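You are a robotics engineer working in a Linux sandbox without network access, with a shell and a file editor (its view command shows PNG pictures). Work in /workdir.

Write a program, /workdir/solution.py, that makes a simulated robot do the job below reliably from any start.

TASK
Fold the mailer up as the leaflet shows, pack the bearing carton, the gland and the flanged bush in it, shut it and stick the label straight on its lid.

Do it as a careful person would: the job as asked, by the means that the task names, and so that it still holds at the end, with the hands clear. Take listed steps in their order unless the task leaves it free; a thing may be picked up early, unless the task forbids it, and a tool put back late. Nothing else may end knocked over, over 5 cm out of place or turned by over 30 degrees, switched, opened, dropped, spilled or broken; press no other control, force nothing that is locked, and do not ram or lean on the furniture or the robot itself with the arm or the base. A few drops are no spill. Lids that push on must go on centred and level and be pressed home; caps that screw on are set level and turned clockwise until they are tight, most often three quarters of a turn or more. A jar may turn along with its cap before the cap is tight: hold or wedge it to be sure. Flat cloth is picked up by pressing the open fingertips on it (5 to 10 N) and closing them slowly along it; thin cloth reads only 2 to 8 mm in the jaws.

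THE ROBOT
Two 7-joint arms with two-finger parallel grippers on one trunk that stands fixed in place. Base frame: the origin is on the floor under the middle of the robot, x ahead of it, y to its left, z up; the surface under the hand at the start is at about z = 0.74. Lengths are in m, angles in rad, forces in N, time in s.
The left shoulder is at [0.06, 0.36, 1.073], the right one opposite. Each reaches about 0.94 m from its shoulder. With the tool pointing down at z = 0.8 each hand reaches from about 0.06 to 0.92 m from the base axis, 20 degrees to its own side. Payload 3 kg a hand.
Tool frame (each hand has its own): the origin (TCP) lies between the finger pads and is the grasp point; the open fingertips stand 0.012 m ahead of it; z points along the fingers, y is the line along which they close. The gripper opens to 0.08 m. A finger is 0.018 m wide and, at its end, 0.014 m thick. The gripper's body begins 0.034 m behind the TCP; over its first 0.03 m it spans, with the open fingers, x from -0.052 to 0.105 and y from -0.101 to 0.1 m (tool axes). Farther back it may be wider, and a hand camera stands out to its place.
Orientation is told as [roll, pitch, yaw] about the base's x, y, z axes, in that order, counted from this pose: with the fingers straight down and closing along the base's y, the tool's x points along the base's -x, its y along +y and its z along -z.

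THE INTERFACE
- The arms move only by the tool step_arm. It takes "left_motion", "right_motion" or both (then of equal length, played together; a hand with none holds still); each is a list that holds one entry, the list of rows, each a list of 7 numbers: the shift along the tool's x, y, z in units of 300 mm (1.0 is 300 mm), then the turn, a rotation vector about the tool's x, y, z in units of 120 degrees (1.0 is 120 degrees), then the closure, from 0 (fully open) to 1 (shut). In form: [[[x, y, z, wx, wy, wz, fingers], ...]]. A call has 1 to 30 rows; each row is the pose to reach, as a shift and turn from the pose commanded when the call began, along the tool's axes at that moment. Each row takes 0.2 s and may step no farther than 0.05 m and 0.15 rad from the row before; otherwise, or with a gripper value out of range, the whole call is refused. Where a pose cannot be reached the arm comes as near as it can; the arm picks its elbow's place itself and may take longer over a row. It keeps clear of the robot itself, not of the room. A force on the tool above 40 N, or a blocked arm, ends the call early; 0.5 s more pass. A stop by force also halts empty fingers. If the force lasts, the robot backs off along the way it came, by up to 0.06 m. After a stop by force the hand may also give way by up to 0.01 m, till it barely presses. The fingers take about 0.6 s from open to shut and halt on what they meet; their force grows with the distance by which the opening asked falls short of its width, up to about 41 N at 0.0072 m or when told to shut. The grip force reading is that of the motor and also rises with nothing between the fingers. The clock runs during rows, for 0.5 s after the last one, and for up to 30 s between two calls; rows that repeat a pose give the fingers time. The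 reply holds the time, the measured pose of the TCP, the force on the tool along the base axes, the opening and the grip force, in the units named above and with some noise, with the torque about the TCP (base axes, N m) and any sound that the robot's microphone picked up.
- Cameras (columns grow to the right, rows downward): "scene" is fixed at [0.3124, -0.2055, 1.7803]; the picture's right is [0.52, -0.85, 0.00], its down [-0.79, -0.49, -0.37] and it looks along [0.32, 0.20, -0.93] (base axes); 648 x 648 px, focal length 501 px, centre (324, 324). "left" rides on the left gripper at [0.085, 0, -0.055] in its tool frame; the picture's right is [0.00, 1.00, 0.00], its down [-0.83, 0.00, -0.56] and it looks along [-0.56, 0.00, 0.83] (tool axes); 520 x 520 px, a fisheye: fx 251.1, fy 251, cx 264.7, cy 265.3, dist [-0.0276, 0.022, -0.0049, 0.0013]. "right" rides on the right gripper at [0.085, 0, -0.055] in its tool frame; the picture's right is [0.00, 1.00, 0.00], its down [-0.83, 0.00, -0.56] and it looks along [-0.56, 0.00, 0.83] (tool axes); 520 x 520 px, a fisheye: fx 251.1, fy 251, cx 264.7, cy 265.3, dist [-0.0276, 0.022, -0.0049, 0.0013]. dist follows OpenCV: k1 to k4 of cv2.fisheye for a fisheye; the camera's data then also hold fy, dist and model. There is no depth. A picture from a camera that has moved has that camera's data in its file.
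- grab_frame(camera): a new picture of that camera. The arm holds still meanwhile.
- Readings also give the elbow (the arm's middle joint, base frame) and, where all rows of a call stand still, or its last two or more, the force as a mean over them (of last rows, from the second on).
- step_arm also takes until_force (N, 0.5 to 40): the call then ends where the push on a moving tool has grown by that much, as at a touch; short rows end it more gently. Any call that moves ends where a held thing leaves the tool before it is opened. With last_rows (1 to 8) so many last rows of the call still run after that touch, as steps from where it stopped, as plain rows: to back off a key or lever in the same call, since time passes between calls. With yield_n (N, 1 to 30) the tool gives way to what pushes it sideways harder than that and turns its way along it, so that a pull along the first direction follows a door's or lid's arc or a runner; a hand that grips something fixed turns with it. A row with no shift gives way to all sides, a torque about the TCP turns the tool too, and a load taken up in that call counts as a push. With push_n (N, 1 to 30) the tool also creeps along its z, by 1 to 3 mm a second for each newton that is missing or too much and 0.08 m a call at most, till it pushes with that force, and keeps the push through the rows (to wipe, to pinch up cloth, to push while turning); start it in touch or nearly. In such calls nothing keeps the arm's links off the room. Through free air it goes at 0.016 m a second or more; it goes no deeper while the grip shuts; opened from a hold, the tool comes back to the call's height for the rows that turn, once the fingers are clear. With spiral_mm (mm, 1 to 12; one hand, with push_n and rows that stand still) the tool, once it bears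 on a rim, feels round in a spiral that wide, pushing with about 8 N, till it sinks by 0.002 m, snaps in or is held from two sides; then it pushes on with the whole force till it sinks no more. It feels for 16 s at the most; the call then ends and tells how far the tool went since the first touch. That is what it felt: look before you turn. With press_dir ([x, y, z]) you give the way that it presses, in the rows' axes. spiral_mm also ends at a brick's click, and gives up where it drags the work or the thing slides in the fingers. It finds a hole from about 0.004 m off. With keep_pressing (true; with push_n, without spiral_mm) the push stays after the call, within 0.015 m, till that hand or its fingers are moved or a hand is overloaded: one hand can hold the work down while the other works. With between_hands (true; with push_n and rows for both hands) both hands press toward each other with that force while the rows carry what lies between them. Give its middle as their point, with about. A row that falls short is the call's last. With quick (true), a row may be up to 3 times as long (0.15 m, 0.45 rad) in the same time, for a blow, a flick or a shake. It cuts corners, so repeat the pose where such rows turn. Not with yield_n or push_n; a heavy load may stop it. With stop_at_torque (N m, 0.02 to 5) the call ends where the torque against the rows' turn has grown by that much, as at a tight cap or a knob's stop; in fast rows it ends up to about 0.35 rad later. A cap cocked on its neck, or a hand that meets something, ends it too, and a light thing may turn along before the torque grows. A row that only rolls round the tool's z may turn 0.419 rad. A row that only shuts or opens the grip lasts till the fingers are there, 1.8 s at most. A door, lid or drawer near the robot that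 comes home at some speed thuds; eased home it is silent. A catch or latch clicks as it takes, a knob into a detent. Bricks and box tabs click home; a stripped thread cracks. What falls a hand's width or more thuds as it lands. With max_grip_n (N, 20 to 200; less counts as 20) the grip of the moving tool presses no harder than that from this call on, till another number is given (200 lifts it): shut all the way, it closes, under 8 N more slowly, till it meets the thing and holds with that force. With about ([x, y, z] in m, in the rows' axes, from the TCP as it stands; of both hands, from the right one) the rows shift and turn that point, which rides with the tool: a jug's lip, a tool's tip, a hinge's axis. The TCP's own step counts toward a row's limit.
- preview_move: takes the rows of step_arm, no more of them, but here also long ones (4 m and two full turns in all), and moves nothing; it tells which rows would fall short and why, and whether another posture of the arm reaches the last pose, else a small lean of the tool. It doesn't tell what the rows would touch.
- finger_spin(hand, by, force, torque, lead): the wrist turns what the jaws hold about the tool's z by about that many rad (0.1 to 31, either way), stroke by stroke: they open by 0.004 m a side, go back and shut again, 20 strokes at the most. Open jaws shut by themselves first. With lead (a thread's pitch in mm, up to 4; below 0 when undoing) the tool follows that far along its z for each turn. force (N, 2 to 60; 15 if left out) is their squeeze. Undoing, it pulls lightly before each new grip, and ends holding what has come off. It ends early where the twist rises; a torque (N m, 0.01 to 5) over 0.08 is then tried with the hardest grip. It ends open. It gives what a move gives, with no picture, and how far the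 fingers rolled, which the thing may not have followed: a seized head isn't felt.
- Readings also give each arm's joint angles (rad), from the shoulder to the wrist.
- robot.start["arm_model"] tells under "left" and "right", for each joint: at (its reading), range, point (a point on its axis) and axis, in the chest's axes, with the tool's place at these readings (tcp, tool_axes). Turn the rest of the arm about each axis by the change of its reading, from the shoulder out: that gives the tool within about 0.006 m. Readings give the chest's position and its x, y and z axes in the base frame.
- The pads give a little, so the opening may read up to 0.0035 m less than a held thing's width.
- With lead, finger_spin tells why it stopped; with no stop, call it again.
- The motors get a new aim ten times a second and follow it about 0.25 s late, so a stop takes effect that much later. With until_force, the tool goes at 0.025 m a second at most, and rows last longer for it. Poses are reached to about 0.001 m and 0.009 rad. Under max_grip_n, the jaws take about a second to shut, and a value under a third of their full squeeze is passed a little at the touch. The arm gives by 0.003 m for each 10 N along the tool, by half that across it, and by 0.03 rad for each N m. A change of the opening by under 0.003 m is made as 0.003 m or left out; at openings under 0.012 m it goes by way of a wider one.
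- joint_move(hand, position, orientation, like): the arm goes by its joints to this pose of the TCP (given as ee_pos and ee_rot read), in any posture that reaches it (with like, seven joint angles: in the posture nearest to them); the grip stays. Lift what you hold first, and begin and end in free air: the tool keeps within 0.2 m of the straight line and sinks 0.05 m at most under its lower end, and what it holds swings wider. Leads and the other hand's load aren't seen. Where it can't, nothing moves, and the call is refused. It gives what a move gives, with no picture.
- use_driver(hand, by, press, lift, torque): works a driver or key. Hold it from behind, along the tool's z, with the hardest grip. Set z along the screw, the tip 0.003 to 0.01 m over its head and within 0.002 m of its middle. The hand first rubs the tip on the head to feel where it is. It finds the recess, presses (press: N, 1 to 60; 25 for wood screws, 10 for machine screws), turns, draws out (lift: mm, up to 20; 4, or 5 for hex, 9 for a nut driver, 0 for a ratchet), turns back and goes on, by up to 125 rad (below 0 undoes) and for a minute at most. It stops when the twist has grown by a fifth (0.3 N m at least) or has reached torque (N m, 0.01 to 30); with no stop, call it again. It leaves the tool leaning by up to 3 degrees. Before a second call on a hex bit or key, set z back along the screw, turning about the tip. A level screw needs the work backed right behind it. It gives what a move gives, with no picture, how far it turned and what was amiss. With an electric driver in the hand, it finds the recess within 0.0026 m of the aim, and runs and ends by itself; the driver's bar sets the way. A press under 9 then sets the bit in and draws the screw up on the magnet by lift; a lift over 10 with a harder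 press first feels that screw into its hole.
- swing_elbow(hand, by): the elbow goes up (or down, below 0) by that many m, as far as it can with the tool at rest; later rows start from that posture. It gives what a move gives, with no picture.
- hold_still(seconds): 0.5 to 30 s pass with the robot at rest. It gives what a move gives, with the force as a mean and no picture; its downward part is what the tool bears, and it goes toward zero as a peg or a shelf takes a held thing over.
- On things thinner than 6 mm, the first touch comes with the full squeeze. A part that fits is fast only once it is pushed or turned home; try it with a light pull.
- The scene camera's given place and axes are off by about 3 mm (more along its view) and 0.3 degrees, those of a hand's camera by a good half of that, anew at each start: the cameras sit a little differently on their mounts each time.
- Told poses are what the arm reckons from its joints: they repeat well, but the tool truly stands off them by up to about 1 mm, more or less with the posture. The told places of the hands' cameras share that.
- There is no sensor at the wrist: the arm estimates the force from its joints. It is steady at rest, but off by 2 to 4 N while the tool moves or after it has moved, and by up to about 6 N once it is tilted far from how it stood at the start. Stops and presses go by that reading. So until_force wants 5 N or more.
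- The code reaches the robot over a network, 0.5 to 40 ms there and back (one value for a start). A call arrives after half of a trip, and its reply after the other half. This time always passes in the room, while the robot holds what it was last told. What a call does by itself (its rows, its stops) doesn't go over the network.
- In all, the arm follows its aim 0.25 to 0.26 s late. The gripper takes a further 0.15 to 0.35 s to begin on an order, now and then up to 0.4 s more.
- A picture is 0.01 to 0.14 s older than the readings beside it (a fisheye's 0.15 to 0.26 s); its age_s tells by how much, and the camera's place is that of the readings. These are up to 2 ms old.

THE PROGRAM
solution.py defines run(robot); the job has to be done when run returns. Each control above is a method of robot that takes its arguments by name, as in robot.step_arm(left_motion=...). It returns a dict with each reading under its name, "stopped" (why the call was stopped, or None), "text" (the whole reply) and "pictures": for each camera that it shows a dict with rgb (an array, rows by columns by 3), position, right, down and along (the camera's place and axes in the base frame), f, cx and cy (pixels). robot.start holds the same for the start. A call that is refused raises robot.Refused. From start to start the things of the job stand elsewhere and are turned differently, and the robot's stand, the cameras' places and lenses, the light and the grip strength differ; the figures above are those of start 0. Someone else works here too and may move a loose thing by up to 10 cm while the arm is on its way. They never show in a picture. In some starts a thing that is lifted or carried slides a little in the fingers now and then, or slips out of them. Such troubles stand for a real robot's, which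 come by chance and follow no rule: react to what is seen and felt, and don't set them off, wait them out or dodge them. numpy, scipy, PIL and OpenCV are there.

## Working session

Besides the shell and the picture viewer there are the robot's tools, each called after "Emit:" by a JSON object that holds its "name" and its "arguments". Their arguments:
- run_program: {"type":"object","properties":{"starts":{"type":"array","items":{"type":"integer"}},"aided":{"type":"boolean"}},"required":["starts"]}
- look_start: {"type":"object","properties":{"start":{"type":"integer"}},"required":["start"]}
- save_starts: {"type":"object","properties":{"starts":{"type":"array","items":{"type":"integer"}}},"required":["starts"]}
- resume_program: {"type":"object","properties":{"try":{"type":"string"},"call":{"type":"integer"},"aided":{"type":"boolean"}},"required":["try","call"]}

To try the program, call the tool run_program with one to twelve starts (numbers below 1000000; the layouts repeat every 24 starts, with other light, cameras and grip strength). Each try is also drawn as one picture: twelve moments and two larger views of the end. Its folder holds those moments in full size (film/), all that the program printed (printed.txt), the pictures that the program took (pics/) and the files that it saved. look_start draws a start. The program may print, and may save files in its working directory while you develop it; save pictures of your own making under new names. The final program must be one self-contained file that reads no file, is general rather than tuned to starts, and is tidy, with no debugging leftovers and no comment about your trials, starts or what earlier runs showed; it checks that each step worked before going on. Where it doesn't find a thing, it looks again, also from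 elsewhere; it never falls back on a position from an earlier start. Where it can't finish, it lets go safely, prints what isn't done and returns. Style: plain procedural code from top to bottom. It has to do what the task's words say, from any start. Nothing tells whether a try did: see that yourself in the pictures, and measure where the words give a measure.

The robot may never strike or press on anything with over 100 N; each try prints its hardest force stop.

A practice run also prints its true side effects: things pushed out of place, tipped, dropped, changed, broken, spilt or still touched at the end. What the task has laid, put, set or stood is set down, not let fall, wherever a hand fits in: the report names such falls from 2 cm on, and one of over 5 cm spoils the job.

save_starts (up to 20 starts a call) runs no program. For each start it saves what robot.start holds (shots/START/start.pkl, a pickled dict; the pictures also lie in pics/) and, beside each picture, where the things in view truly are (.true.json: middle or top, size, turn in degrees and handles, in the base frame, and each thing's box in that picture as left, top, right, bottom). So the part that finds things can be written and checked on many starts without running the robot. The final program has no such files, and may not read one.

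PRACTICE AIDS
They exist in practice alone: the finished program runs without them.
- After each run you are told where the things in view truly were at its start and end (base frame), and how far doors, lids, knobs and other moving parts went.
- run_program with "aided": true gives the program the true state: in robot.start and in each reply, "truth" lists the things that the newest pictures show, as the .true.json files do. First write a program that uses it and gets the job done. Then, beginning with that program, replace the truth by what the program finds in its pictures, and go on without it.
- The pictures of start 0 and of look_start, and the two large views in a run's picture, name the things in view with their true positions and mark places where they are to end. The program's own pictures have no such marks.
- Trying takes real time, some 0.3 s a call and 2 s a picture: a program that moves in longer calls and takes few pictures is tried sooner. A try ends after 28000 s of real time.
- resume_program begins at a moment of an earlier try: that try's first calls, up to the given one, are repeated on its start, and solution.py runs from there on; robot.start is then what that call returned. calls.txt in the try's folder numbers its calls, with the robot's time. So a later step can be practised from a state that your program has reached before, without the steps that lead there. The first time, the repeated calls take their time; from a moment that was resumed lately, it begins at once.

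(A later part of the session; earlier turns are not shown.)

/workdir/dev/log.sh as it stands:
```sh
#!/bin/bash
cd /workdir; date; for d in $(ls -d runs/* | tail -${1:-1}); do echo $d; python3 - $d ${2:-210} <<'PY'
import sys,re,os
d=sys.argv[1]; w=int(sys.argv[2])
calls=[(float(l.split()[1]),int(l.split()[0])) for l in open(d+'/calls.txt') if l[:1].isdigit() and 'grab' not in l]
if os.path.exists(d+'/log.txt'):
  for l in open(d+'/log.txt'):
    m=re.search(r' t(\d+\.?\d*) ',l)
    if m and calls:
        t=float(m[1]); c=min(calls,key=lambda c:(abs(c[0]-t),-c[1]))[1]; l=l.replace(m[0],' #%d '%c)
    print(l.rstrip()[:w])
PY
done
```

Emit:
{"name": "resume_program", "arguments": {"try": "060_start4", "call": 82, "aided": true}}

```text
start 4: the program ran to its end; ended at 276 s after 104 calls; force stops 0; side effects: none; picture: runs/080_start4/film.png
truly, at the start (base frame, m): mailer middle [0.451, -0.084, 0.741], turned -91.0 degrees; bearing carton middle [0.571, 0.138, 0.748], turned 106.0 degrees; mailer inside top [0.455, -0.084, 0.743], turned -91.0 degrees; gland middle [0.397, 0.25, 0.748], turned 152.0 degrees; flanged bush middle [0.311, 0.153, 0.749], turned 173.0 degrees; label middle [0.534, -0.365, 0.815], turned -95.0 degrees; mailer right inner wall middle [0.447, -0.286, 0.741], turned to 0.0 degrees (shut 90.0, open 0.0); mailer right wall top middle [0.447, -0.25, 0.741], turned to 0.0 degrees (shut 90.0, open 0.0); label feeder middle [0.576, -0.369, 0.777], turned -95.0 degrees; mailer right outer wall middle [0.448, -0.215, 0.741], turned to -0.0 degrees (shut 90.0, open 0.0); mailer right back ear middle [0.539, -0.207, 0.741], turned to 0.0 degrees (shut 90.0, open 0.0); mailer left lid wing middle [0.636, 0.023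, 0.741], turned to 0.0 degrees (shut 90.0, open 0.0); mailer left back ear middle [0.544, 0.036, 0.741], turned to 0.0 degrees (shut 90.0, open 0.0); mailer left inner wall middle [0.456, 0.118, 0.741], turned to 0.0 degrees (shut 90.0, open 0.0); mailer right front ear middle [0.358, -0.203, 0.741], turned to -0.0 degrees (shut 90.0, open 0.0); mailer left wall top middle [0.455, 0.083, 0.741], turned to 0.0 degrees (shut 90.0, open 0.0)
truly, at the end (base frame, m): mailer middle [0.452, 0.066, 0.741], turned -90.0 degrees; bearing carton middle [0.61, 0.299, 0.748], turned 106.0 degrees; mailer inside top [0.456, 0.066, 0.743], turned -90.0 degrees; gland middle [0.409, 0.42, 0.748], turned 152.0 degrees; flanged bush middle [0.529, 0.38, 0.749], turned 173.0 degrees; label middle [0.534, -0.365, 0.815], turned -95.0 degrees; mailer right wall top middle [0.452, -0.029, 0.807], turned to 89.1 degrees (shut 90.0, open 0.0); mailer right lid wing middle [0.512, -0.045, 0.864], turned to 1.3 degrees (shut 90.0, open 0.0); mailer left wall top middle [0.452, 0.162, 0.807], turned to 86.1 degrees (shut 90.0, open 0.0); mailer right inner wall middle [0.452, -0.025, 0.775], turned to 90.3 degrees (shut 90.0, open 0.0); mailer right outer wall middle [0.452, -0.032, 0.774], turned to 89.6 degrees (shut 90.0, open 0.0); mailer right front ear middle [0.419, -0.029, 0.773], turned to 89.5 degrees (shut 90.0, open 0.0); mailer right back ear middle [0.485, -0.029, 0.773], turned to 89.5 degrees (shut 90.0, open 0.0); mailer left front ear middle [0.418, 0.161, 0.773], turned to 89.5 degrees (shut 90.0, open 0.0); mailer left inner wall middle [0.452, 0.158, 0.775], turned to 93.2 degrees (shut 90.0, open 0.0); mailer left outer wall middle [0.452, 0.165, 0.774], turned to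 89.6 degrees (shut 90.0, open 0.0)
truly, parts that move: mailer right inner wall turns from 90 (shut) to 0 (open) degrees: 0 at the start, 0 to 107.8 on the way, 90.3 at the end; mailer right wall top turns from 90 (shut) to 0 (open) degrees: 0 at the start, 0 to 89.1 on the way, 89.1 at the end; mailer right outer wall turns from 90 (shut) to 0 (open) degrees: -0 at the start, -0 to 90.4 on the way, 89.6 at the end; mailer right back ear turns from 90 (shut) to 0 (open) degrees: 0 at the start, 0 to 91.7 on the way, 89.5 at the end; mailer left lid wing turns from 90 (shut) to 0 (open) degrees: 0 at the start, 0 to 1.3 on the way, 1.3 at the end; mailer left back ear turns from 90 (shut) to 0 (open) degrees: 0 at the start, 0 to 172 on the way, 89.5 at the end; mailer left inner wall turns from 90 (shut) to 0 (open) degrees: 0 at the start, 0 to 111.5 on the way, 93.2 at the end; mailer right front ear turns from 90 (shut) to 0 (open) degrees: -0 at the start, -0 to 90.1 on the way, 89.5 at the end
```

```bash
cd /workdir && dev/log.sh 1 250 | tail -n +12
```

```text
ear held #116 L(-94.5 99.8 48.5) F(-2 -0 1) g3.0 R(76.6 -67.6 33.9) F(2 3 3) g2.7 M(0.2 -1.3 -0.1) lbe=91 lfe=88 rfe=88
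back up fw 78.0 bw 87.3 #118 L(-95.3 8.6 43.1) F(-3 2 -0) g3.0 R(77.1 -68.6 34.2) F(4 -0 6) g2.7 M(0.2 -3.5 0.5) lbe=90 lfe=88 rbe=89 rfe=88
clamped fw 92.3 bw 88.1 #119 L(-95.7 9.3 42.8) F(-4 2 0) g3.0 R(76.7 -58.9 34.8) F(7 -6 14) g2.7 M(-0.4 -2.1 0.6) lbe=90 lfe=88 rbe=89 rfe=88
off fw 92.2 bw 88.1 #121 L(-95.2 7.5 113.6) F(-2 0 1) g30.0 R(75.3 -56.9 34.8) F(1 -4 13) g2.7 M(-0.9 1.0 -0.1) lbe=89 lfe=88 rbe=89 rfe=88
seen fw 92.1 bw 88.3 #125 L(-94.2 6.6 113.3) F(-2 0 0) g30.0 R(76.1 -57.7 34.8) F(1 -2 11) g2.7 M(0.0 0.0 0.0) lbe=89 lfe=88 rbe=89 rfe=88
tipped #128 L(-215.5 -4.8 60.3) F(-1 -4 0) g80.0 R(80.3 -57.5 37.0) F(-1 -1 12) g2.7 M(2.0 0.1 0.1) tilt7 lbe=89 lfe=88 rbe=90 rfe=88
under #129 L(-192.9 -5.2 57.1) F(-3 -4 1) g80.0 R(80.3 -57.5 37.0) F(-1 -2 12) g2.7 M(2.0 0.1 0.1) tilt7 lbe=89 lfe=88 rbe=90 rfe=88
level #130 L(-185.2 -4.3 67.8) F(-2 -2 -3) g80.0 R(75.9 -57.1 34.8) F(1 1 13) g2.7 M(-0.2 0.8 -0.1) lbe=89 lfe=88 rbe=90 rfe=88
raised #131 L(-56.4 -4.9 120.7) F(-2 -1 1) g80.0 R(75.9 -56.9 34.8) F(1 0 12) g2.7 M(-0.3 0.9 -0.1) lfe=89 rbe=90 rfe=88
rest #132 L(-201.2 -5.0 185.2) F(-0 -2 1) g80.0 R(76.0 -56.8 34.8) F(1 2 10) g2.7 M(0.0 1.0 -0.1) rbe=90 rfe=88
loose fw 84.0 bw 89.2 #133 L(-200.8 -4.8 185.2) F(-0 -1 1) g80.0 R(76.1 -57.4 34.1) F(3 -2 16) g8.0 M(-0.3 3.8 -0.3) rbe=90 rfe=88
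seen fw 84.0 bw 89.2 #137 L(-200.6 -9.7 185.2) F(-0 -1 1) g80.0 R(76.6 -60.9 34.1) F(3 -2 15) g8.0 M(0.0 0.0 0.0) rbe=90 rfe=88
up #140 L(-126.5 -5.1 116.4) F(-4 -2 -0) g39.8 R(76.6 -60.7 34.1) F(4 -1 14) g8.0 M(0.2 0.2 0.3) lbe=90 lfe=90 rbe=90 rfe=88
a170 [90.4 66.8 9.5 tabX 27.4 z 84.3] fw 84.0 bw 89.4 #141 L(-97.2 -4.9 81.2) F(-5 -1 4) g39.5 R(76.5 -60.7 34.1) F(3 -1 14) g7.7 M(0.1 0.2 0.3) lbe=90 lfe=90 rbe=90 rfe=88
closed [90.4 68.5 111.5 tabX 92.1 z 2.9] fw 83.9 bw 88.9 #142 L(-94.9 -5.0 38.5) F(4 -1 8) g10.3 R(76.5 -60.7 34.2) F(3 -1 16) g7.7 M(0.5 0.2 0.3) lbe=90 lfe=90 rbe=91 rfe=88
pushed [90.4 79.8 100.6 tabX 92.2 z 1.6] fw 83.9 bw 88.9 #143 L(-94.6 -5.0 37.0) F(5 -2 5) g10.5 R(76.5 -60.6 34.2) F(3 -1 16) g7.7 M(0.6 0.3 0.3) lbe=90 lfe=90 rbe=91 rfe=88 heard: click, click
palm [89.6 86.2 93.2 tabX 90.9 z 1.0] fw 85.3 bw 89.4 #144 L(-95.6 -4.8 37.9) F(1 -0 2) g23.5 R(76.5 -60.8 34.0) F(2 -1 15) g7.5 M(0.5 0.2 0.3) lbe=90 lfe=90 rbe=91 rfe=88
off #145 L(-95.0 -5.0 118.1) F(-0 -2 0) g23.5 R(76.5 -60.8 34.0) F(3 -1 15) g7.5 M(0.5 0.2 0.3) lbe=90 lfe=90 rbe=91 rfe=88
seen fw 85.3 bw 89.4 #149 L(-95.6 -4.8 118.3) F(-2 -2 -0) g23.5 R(75.6 -61.4 34.0) F(2 -1 15) g7.5 M(0.0 0.0 0.0) lfe=90 rbe=91 rfe=88
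taken #154 L(-75.6 -61.0 47.1) F(1 -2 2) g2.7 R(75.7 -61.1 34.1) F(2 -0 16) g7.5 M(0.0 0.2 -0.0) lfe=90 rbe=92 rfe=88
seen fw 87.8 bw 89.1 #160 L(-75.7 -60.5 47.0) F(-1 -1 1) g2.7 R(76.6 -60.0 119.9) F(0 3 -2) g29.5 M(0.0 0.0 0.0) lbe=90 lfe=90 rbe=89 rfe=88
tipped #163 L(-81.0 -60.0 49.6) F(-1 -1 4) g2.7 R(215.2 -5.8 59.6) F(2 -0 -1) g79.8 M(-3.5 0.4 0.1) tilt7 lbe=90 lfe=90 rfe=88
under #164 L(-80.9 -60.1 49.6) F(-0 -1 3) g2.7 R(193.9 -5.9 57.1) F(4 -0 -0) g79.8 M(-3.5 0.3 0.1) tilt7 lbe=90 lfe=90 rfe=88
level #165 L(-75.7 -59.9 47.3) F(-4 -2 6) g2.7 R(185.2 -5.7 67.6) F(3 1 -1) g79.8 M(0.0 0.6 0.1) tilt1 lbe=90 lfe=90 rfe=88
raised #166 L(-76.0 -60.2 47.2) F(-2 0 5) g2.7 R(57.2 -5.7 120.8) F(3 1 -1) g80.0 M(-0.4 0.2 -0.0) lfe=90
rest #167 L(-75.8 -60.3 47.1) F(-3 -1 6) g2.7 R(201.9 -5.2 185.0) F(1 2 -2) g79.8 M(0.0 -0.1 -0.1) lbe=90 lfe=90
seen fw 87.8 bw 89.1 #171 L(-75.8 -60.3 47.1) F(-1 -2 6) g2.7 R(201.6 -5.0 184.9) F(1 2 -2) g79.8 M(0.0 0.0 0.0) lbe=90 lfe=90
up #174 L(-75.5 -60.5 47.1) F(-2 -1 5) g2.7 R(127.1 -5.5 115.9) F(4 -0 1) g38.7 M(-0.1 0.1 0.1) lfe=90 rfe=90
a170 [90.4 69.9 8.9 tabX 26.7 z 81.1] fw 87.7 bw 88.9 #175 L(-75.6 -60.5 47.0) F(-1 -1 6) g2.7 R(97.2 -5.5 79.7) F(5 3 4) g38.5 M(-0.4 0.2 0.1) lfe=90 rbe=90 rfe=90
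closed [90.4 72.3 107.8 tabX 92.0 z 2.5] fw 87.5 bw 88.9 #176 L(-74.7 -60.4 46.8) F(0 -1 3) g2.7 R(95.8 -5.3 38.4) F(-2 2 9) g10.3 M(0.7 0.1 0.0) lfe=90 rbe=90 rfe=90
pushed [90.4 79.9 100.5 tabX 92.2 z 1.6] fw 87.7 bw 88.9 #177 L(-74.7 -60.3 46.8) F(-0 -2 5) g2.7 R(95.7 -5.5 37.2) F(-2 0 8) g10.5 M(0.7 0.1 0.0) lfe=90 rbe=90 rfe=90 heard: click, click
palm [89.6 89.1 90.3 tabX 90.9 z 0.7] fw 88.5 bw 90.0 #178 L(-75.3 -60.4 46.9) F(-1 -2 2) g2.7 R(95.4 -5.7 37.7) F(0 3 -2) g23.5 M(0.3 -0.5 -0.1) tilt1 lfe=90 rbe=90 rfe=90
off #179 L(-75.3 -60.4 46.9) F(-1 -2 7) g2.7 R(96.0 -5.4 117.4) F(2 2 -1) g23.5 M(0.3 -0.5 -0.0) tilt1 lfe=90 rfe=90
seen fw 0.0 bw 89.4 #185 L(-75.7 -58.8 121.7) F(-2 -2 2) g29.7 R(95.7 -4.7 117.6) F(0 -0 -1) g23.5 M(0.0 0.0 0.0) lfe=90 rbe=90 rfe=90
```

View /workdir/runs/080_start4/film.png

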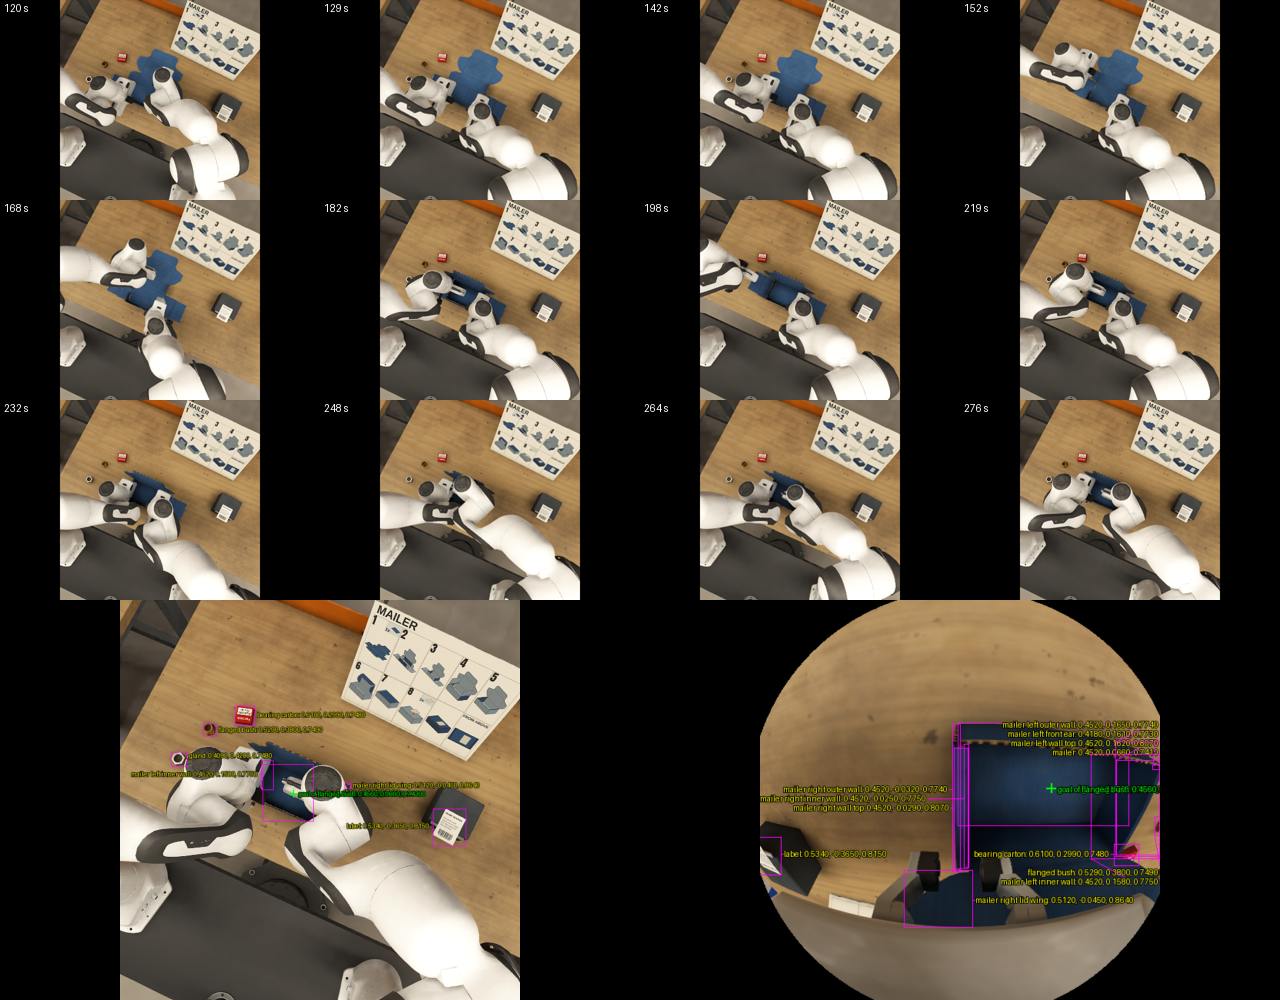

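```bash
cd /workdir && git -C src add -A 2>/dev/null; git -C src commit -qm "both rolls work" 2>&1 | tail -1; git -C src log --oneline | head -3; ls runs/080_start4/pics | tail -4
```

```text
bash: line 471: git: command not found
220_left.json
220_left.png
222_right.json
222_right.pngbash: git: command not found
```

```bash
cd /workdir && mkdir -p bak && cp -r src bak/src_0620 && cat dev/kin.py | head -80; cat dev/k1.py | head -40; cat dev/cam.py
```

```text
import numpy as np, pickle
from scipy.spatial.transform import Rotation as Rot
ST=pickle.load(open('/workdir/shots/4/start.pkl','rb'))
CH=np.array([0,0,1.073])
def rodr(a,t):
    K=np.array([[0,-a[2],a[1]],[a[2],0,-a[0]],[-a[1],a[0],0]]); return np.eye(3)+np.sin(t)*K+(1-np.cos(t))*K@K
class Arm:
    def __init__(s,h):
        m=ST['arm_model'][h]; s.h=h; s.q0=np.array(m['at']); s.lim=np.array(m['range']); s.P=np.array(m['point'])+CH; s.A=np.array(m['axis']); s.A/=np.linalg.norm(s.A,axis=1)[:,None]
        s.t=np.array(m['tcp'])+CH; s.R=Rot.from_matrix(np.array(m['tool_axes']).T).as_matrix()
        s.home=np.array([0,0,0,2.1,0,1.0,0])
    def fk(s,q):
        R=np.eye(3); t=np.zeros(3); P=[];A=[];F=[]
        for i in range(7):
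            P.append(R@s.P[i]+t); A.append(R@s.A[i]); Q=rodr(s.A[i],q[i]-s.q0[i]); t=t+R@(s.P[i]-Q@s.P[i]); R=R@Q
        return R@s.t+t,R@s.R,np.array(P),np.array(A)
    def ik(s,p,R,q,n=40,null=0.0):
        q=np.array(q,float)
        for it in range(n):
            t,Rt,P,A=s.fk(q); e=np.r_[p-t,0.3*Rot.from_matrix(R@Rt.T).as_rotvec()]
            if np.linalg.norm(e)<2e-4 and (it>8 or not null): break
            J=np.vstack([np.cross(A,t-P).T,0.3*A.T])
            u=(q-s.lim.mean(1))/(np.ptp(s.lim,axis=1)/2); w=1/(1+20*np.clip(np.abs(u)-0.85,0,1)**2/0.0225)
            Jp=(J*w).T@np.linalg.inv((J*w)@J.T+1e-5*np.eye(6)); dq=Jp@e
            if null: dq+=(np.eye(7)-Jp@J)@(-null*u**3*w)
            m=np.abs(dq).max(); q=np.clip(q+dq*min(1,0.3/max(m,1e-9)),s.lim[:,0],s.lim[:,1])
        t,Rt,P,A=s.fk(q)
        return q,np.linalg.norm(p-t)+0.3*Rot.from_matrix(R@Rt.T).magnitude()
    def margin(s,q): return np.minimum(q-s.lim[:,0],s.lim[:,1]-q)
    def balls(s,q,gap=0.08):
        t,R,P,A=s.fk(q); B=[]
        def seg(a,b,r,n): B.extend([(*(a+(b-a)*k/(n-1)),r) for k in range(n)])
        seg(P[0]-[0,0,0.3],P[0],0.075,4); seg(P[0],P[2],0.065,5); seg(P[3]-A[3]*0.05,P[3]+A[3]*0.05,0.06,2)
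        w=P[4]; f=A[4]*np.sign(A[4]@(P[4]-P[3])); e=w-f*0.384
        seg(e,w-f*0.2,0.062,4); sgn=1
        seg(w-f*0.2+A[5]*0.04*sgn,w+A[5]*0.08*sgn,0.05,4); seg(w-A[5]*0.02,w,0.055,2)
        z=R[:,2]; seg(t-z*0.245,t-z*0.13,0.048,3)
        return np.array(B)
ARM={h:Arm(h) for h in ('left','right')}
def look_R(z,xh):
    z=np.array(z,float); z/=np.linalg.norm(z); x=np.array(xh,float); x-=z*(x@z); x/=np.linalg.norm(x); return np.column_stack([x,np.cross(z,x),z])
def best(h,p,R):
    a=ARM[h]; out=(-9,None)
    for q7 in (-2.5,-0.8,1.0):
        q,e=a.ik(np.array(p),R,[0.3,0.3,0,2.1,0,0.8,q7],60,0.3)
        if e<2e-3 and a.margin(q).min()>out[0]: out=(a.margin(q).min(),q)
    return out
import sys; sys.path.insert(0,'/workdir/dev')
from kin import *
exec(open('/workdir/src/a_motion.py').read()+open('/workdir/src/b_carry.py').read()+open('/workdir/src/c_fold.py').read())
def plain(h,p,R):
    a=ARM[h]; out=[]
    for q7 in (-2.5,-0.8,1.0):
        q,e=a.ik(np.array(p),R,[0.3,0.3,0,2.1,0,0.8,q7],60,0.0)
        if e<2e-3: out.append((a.margin(q).min(),q))
    return max(out,key=lambda t:t[0]) if out else (-9,None)
for edge in (0.195,0.24,0.3,0.45):
  for y in (0.09,0.14):
    F=(edge+0.1235-(0.006 if edge<0.22 else 0.018),y,-90)
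    for roll in (0,-10):
        o=[]
        for ang,tilt,depth in ((0,14,8),(15,28,12),(34,40,22),(50,40,22),(60,30,22)):
            p,R,g=front_pose(F,'right',front_point('right',ang,WALL_HEIGHT,MID),tilt,roll,80,(0,-40,TIP-depth))
            m,q=best('right',p,R); o.append('%.2f(%d)'%(m,np.argmin(ARM['right'].margin(q))+1) if q is not None else 'X')
        p,R,g=floor_pose(F,0); m,q=best('left',p,R)
        print(edge,y,roll,o,'L %.2f'%m)
import numpy as np, cv2, pickle
def project(pic, P):
    P=np.asarray(P,float); d=P-np.asarray(pic['position'])
    x=d@np.asarray(pic['right']); y=d@np.asarray(pic['down']); z=d@np.asarray(pic['along'])
    if pic.get('model')=='fisheye':
        r=np.hypot(x,y); th=np.arctan2(r,z); k=pic['dist']; t2=th*th
        td=th*(1+t2*(k[0]+t2*(k[1]+t2*(k[2]+t2*k[3])))); s=td/np.maximum(r,1e-9)
        return np.stack([pic['f']*x*s+pic['cx'],pic['fy']*y*s+pic['cy']],-1)
    z=np.maximum(z,1e-6)
    return np.stack([pic['f']*x/z+pic['cx'],pic['f']*y/z+pic['cy']],-1)
def ortho(pic,o,ex,ey,xr,yr,res,off=0.0):
    xs=np.arange(xr[0],xr[1],res); ys=np.arange(yr[1],yr[0],-res)
    X,Y=np.meshgrid(xs,ys); P=np.asarray(o)+X[...,None]*np.asarray(ex)+Y[...,None]*np.asarray(ey)
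    uv=project(pic,P).astype(np.float32)+off
    return cv2.remap(pic['rgb'],uv[...,0],uv[...,1],cv2.INTER_CUBIC)
def grid(im,xr,yr,res,step=0.01):
    im=im.copy(); ov=im.copy()
    for x in np.arange(np.ceil(xr[0]/step),xr[1]/step):
        c=int(round((x*step-xr[0])/res)); cv2.line(ov,(c,0),(c,im.shape[0]),(255,255,0) if x%5==0 else (255,255,255),1)
        if x%5==0: cv2.putText(im,'%d'%round(x*step*1000),(c+2,12),0,0.45,(0,0,0),1)
    for y in np.arange(np.ceil(yr[0]/step),yr[1]/step):
        c=int(round((yr[1]-y*step)/res)); cv2.line(ov,(0,c),(im.shape[1],c),(255,255,0) if y%5==0 else (255,255,255),1)
        if y%5==0: cv2.putText(im,'%d'%round(y*step*1000),(2,c-2),0,0.45,(0,0,0),1)
    return cv2.addWeighted(im,0.75,ov,0.25,0)
```

```bash
cd /workdir; ls; ls src dev; wc -l src/*; cat src/a_motion.py
```

```text
__pycache__
bak
dev
pics
runs
shots
solution.py
src
start0
dev:
a.png
cam.py
e1.py
e10.py
e11.py
e12.py
e13.py
e14.py
e15.py
e2.py
e3.py
e4.py
e5.py
e6.py
e7.py
e8.py
e9.py
h1.py
k1.py
kin.py
layouts.pkl
lib0.py
log.sh
m.png
m2.png
mk.sh
montage.py
old_b_fold.py
tp.py

src:
a_motion.py
b_carry.py
c_fold.py
dbg.py
t1.py
t2.py
  234 src/a_motion.py
  189 src/b_carry.py
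  207 src/c_fold.py
   92 src/dbg.py
   13 src/t1.py
   29 src/t2.py
  764 total
import re

import numpy as np
import cv2
from scipy.spatial.transform import Rotation as Rot

HANDS = ('left', 'right')
SIDE = {'left': -1, 'right': 1}
OTHER = {'left': 'right', 'right': 'left'}
TABLE = 0.74
UP = np.array([0.0, 0.0, 1.0])
DOWN_POSE = np.diag([-1.0, 1.0, -1.0])
TIP = 12.0          # mm from the TCP to the fingertips
HALF_FINGER = 8.8   # mm, half a finger's width
THICK_FINGER = 14.0
S = {}


class Trouble(Exception):
    """A step that did not work."""


# ---------------------------------------------------------------- geometry

def sin(a):
    return np.sin(np.radians(a))


def cos(a):
    return np.cos(np.radians(a))


def wrap(a, period=360.0):
    return (a + period / 2) % period - period / 2


def turn(axis, degrees):
    return Rot.from_rotvec(np.asarray(axis, float) * np.radians(degrees)).as_matrix()


def heading(a):
    return np.array([cos(a), sin(a), 0.0])


def place(frame, point):
    """Base position of a point (mm) of a frame (x, y, yaw) that lies on the table."""
    return np.array([frame[0], frame[1], TABLE]) + np.asarray(point, float) @ turn(UP, frame[2]).T / 1000


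def local(frame, position):
    return (np.asarray(position, float) - [frame[0], frame[1], TABLE]) @ turn(UP, frame[2]) * 1000


def tip_pose(frame, point, camera, out=0.0, lean=0.0, back=0.0, gap=0.0, depth=0.0):
    """A waypoint with the fingertips at a point of the frame, or `depth` mm beyond it.

    The hand's camera is on the side of the heading `camera`. The hand leans toward the heading `out`,
    and its axis lies `back` mm that way from the point.
    """
    way = heading(frame[2] + out)
    tilt = turn(np.cross(UP, way), lean)
    rotation = tilt @ turn(UP, frame[2] + camera + 180) @ DOWN_POSE
    return place(frame, point) + tilt @ (UP * (TIP - depth) + way * back) / 1000, rotation, gap


# ---------------------------------------------------------------- moving

def note(reply):
    S['clicks'] += sum(line.count('click') for line in reply['text'].split('\n') if line.startswith('heard'))
    S['last'] = {**S['last'], **{k: v for k, v in reply.items() if k != 'pictures'}}
    return reply


def clicks():
    """How many clicks were heard since this was last asked."""
    count, S['clicks'] = S['clicks'], 0
    return count


def measured(hand):
    last = S['last']
    return np.array(last[hand + '_ee_pos']), Rot.from_euler('xyz', last[hand + '_ee_rot']).as_matrix() @ DOWN_POSE


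def force(hand):
    return np.array(S['last'][hand + '_wrist_force'])


def opening(hand):
    return S['last'][hand + '_finger_gap'] * 1000


def adopt(hand):
    S['aim'][hand] = (*measured(hand), S['aim'][hand][2])
    S['unsure'].add(hand)


def begin(robot):
    S.update(robot=robot, last=dict(robot.start), aim={}, unsure=set(), clicks=0)
    for hand in HANDS:
        S['aim'][hand] = (*measured(hand), min(80.0, opening(hand)))


def rows_of(paths, step, swing):
    """Cuts the hands' waypoints (position, rotation, gap; None keeps a part) into rows of equal number."""
    now = {hand: S['aim'][hand] for hand in paths}
    rows = {hand: [] for hand in paths}
    for waypoints in zip(*paths.values()):
        goal = {hand: tuple(old if new is None else new for old, new in zip(now[hand], waypoint))
                for hand, waypoint in zip(paths, waypoints)}
        spin = {hand: Rot.from_matrix(now[hand][1].T @ goal[hand][1]).as_rotvec() for hand in paths}
        count = max(max(np.linalg.norm(goal[hand][0] - now[hand][0]) * 1000 / step,
                        np.degrees(np.linalg.norm(spin[hand])) / swing) for hand in paths)
        count = max(1, int(np.ceil(count - 1e-6)))
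        for hand in paths:
            (p0, r0, g0), (p1, _, g1) = now[hand], goal[hand]
            for t in np.arange(1, count + 1) / count:
                rows[hand].append((p0 + t * (p1 - p0), r0 @ Rot.from_rotvec(spin[hand] * t).as_matrix(), g0 + t * (g1 - g0)))
        now = goal
    return rows


def encode(origin, rows):
    p0, r0 = origin[:2]
    return [[[*map(float, r0.T @ (p - p0) / 0.3), *map(float, Rot.from_matrix(r0.T @ r).as_rotvec() / np.radians(120)),
              float(np.clip(1 - gap / 80, 0, 1))] for p, r, gap in rows]]


def holds_card(hand):
    return S['aim'][hand][2] == 0 and 1.5 < opening(hand) < 6


def play(paths, step=45.0, swing=8.0, again=2, **options):
    """Moves the hands through their waypoints, at most `step` mm and `swing` degrees a row. Returns why it stopped, or None.

    It carries on where the fingers have only come off something, or a hand that pinches the card felt a jolt.
    """
    rows = rows_of(paths, step, swing)
    resting = {hand: [S['aim'][hand]] for hand in HANDS if hand not in paths}
    done, total = 0, len(rows[next(iter(paths))])
    while done < total:
        end = done + 1
        while end < min(total, done + 30) and all(
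                np.abs(np.array(encode(S['aim'][hand], rows[hand][end:end + 1]))[0, 0, :6]).max() < 0.98 for hand in paths):
            end += 1
        motions = {hand + '_motion': encode(S['aim'][hand], rows[hand][done:end]) for hand in paths}
        reply = note(S['robot'].step_arm(**motions, **options))
        for hand in paths:
            S['aim'][hand] = rows[hand][end - 1]
        stop = reply['stopped'] or ('out of reach' if 'out of reach' in reply['text'] else None)
        if stop:
            report(stop, reply, options)
            overload = 'its limit' in stop
            for hand in HANDS if overload else paths:
                adopt(hand)
            where = re.search(r'row (\d+) \((left|right)', stop)
            if not (again and where and ('left the tool' in stop or overload and holds_card(where[2]))):
                return stop
            if overload and resting:
                play(resting, 3, 2, 0)
            return play({hand: rows[hand][done + int(where[1]) - 1:] for hand in paths}, step, swing, again - 1, **options)
        done = end
    return None


def move_both(paths, **options):
    stop = play(paths, **options)
    if stop:
        raise Trouble('a move was stopped: %s' % stop)


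def move(hand, *waypoints, **options):
    move_both({hand: waypoints}, **options)


def grip(hand, gap, rows=2, **options):
    move(hand, *[(None, None, gap)] * rows, **options)


def let_go(hand, gap):
    grip(hand, gap, 4)


def yaw_of(hand, position, rotation):
    """The hand's yaw (degrees), counted within what its last joint allows at that position."""
    tilt = np.cross(-rotation[:, 2], UP)
    size = np.linalg.norm(tilt)
    upright = turn(tilt / size, np.degrees(np.arctan2(size, -rotation[2, 2]))) @ rotation if size > 1e-6 else rotation
    middle = yaw_middle(hand, position)
    return middle + wrap(np.degrees(np.arctan2(-upright[1, 0], -upright[0, 0])) - middle)


def from_shoulder(hand, position):
    """Level distance (m) and heading of a position from the hand's shoulder."""
    dx, dy = position[0] - 0.06, position[1] + 0.36 * SIDE[hand]
    return np.hypot(dx, dy), np.degrees(np.arctan2(dy, dx))


def yaw_middle(hand, position):
    return from_shoulder(hand, position)[1] + 45 * SIDE[hand]


def route(hand, goal, height):
    """Waypoints to a goal through free air: up to a height (mm, of the TCP), across, and down."""
    p0, r0, g0 = S['aim'][hand]
    p1, r1, g1 = goal
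    z = TABLE + height / 1000
    y0, y1 = yaw_of(hand, p0, r0), yaw_of(hand, p1, r1)
    lean0, lean1 = (Rot.from_matrix(r @ (turn(UP, y) @ DOWN_POSE).T).as_rotvec() for r, y in ((r0, y0), (r1, y1)))
    a, b = (np.array([p[0], p[1], max(p[2], z)]) for p in (p0, p1))
    nearest = min(0.34, from_shoulder(hand, a)[0], from_shoulder(hand, b)[0])
    across = []
    for t in (1 / 3, 2 / 3, 1):
        reach, azimuth = from_shoulder(hand, a + t * (b - a))
        across.append((a + t * (b - a) + heading(azimuth) * max(0, nearest - reach),
                       Rot.from_rotvec(lean0 + t * (lean1 - lean0)).as_matrix() @ turn(UP, y0 + t * (y1 - y0)) @ DOWN_POSE, g1))
    return [(a, r0, g0)] + across + [goal]


def travel_both(goals, height=130):
    """Goes to poses in free air. After a stop, that is where the hand's aim is read anew."""
    move_both({hand: route(hand, goal, height) for hand, goal in goals.items()})
    for hand in S['unsure'] & set(goals):
        adopt(hand)
        move(hand, goals[hand])
        S['unsure'].discard(hand)


def travel(hand, goal, height=130):
    travel_both({hand: goal}, height)


def raised(waypoint, mm):
    return waypoint[0] + UP * mm / 1000, waypoint[1], waypoint[2]
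```

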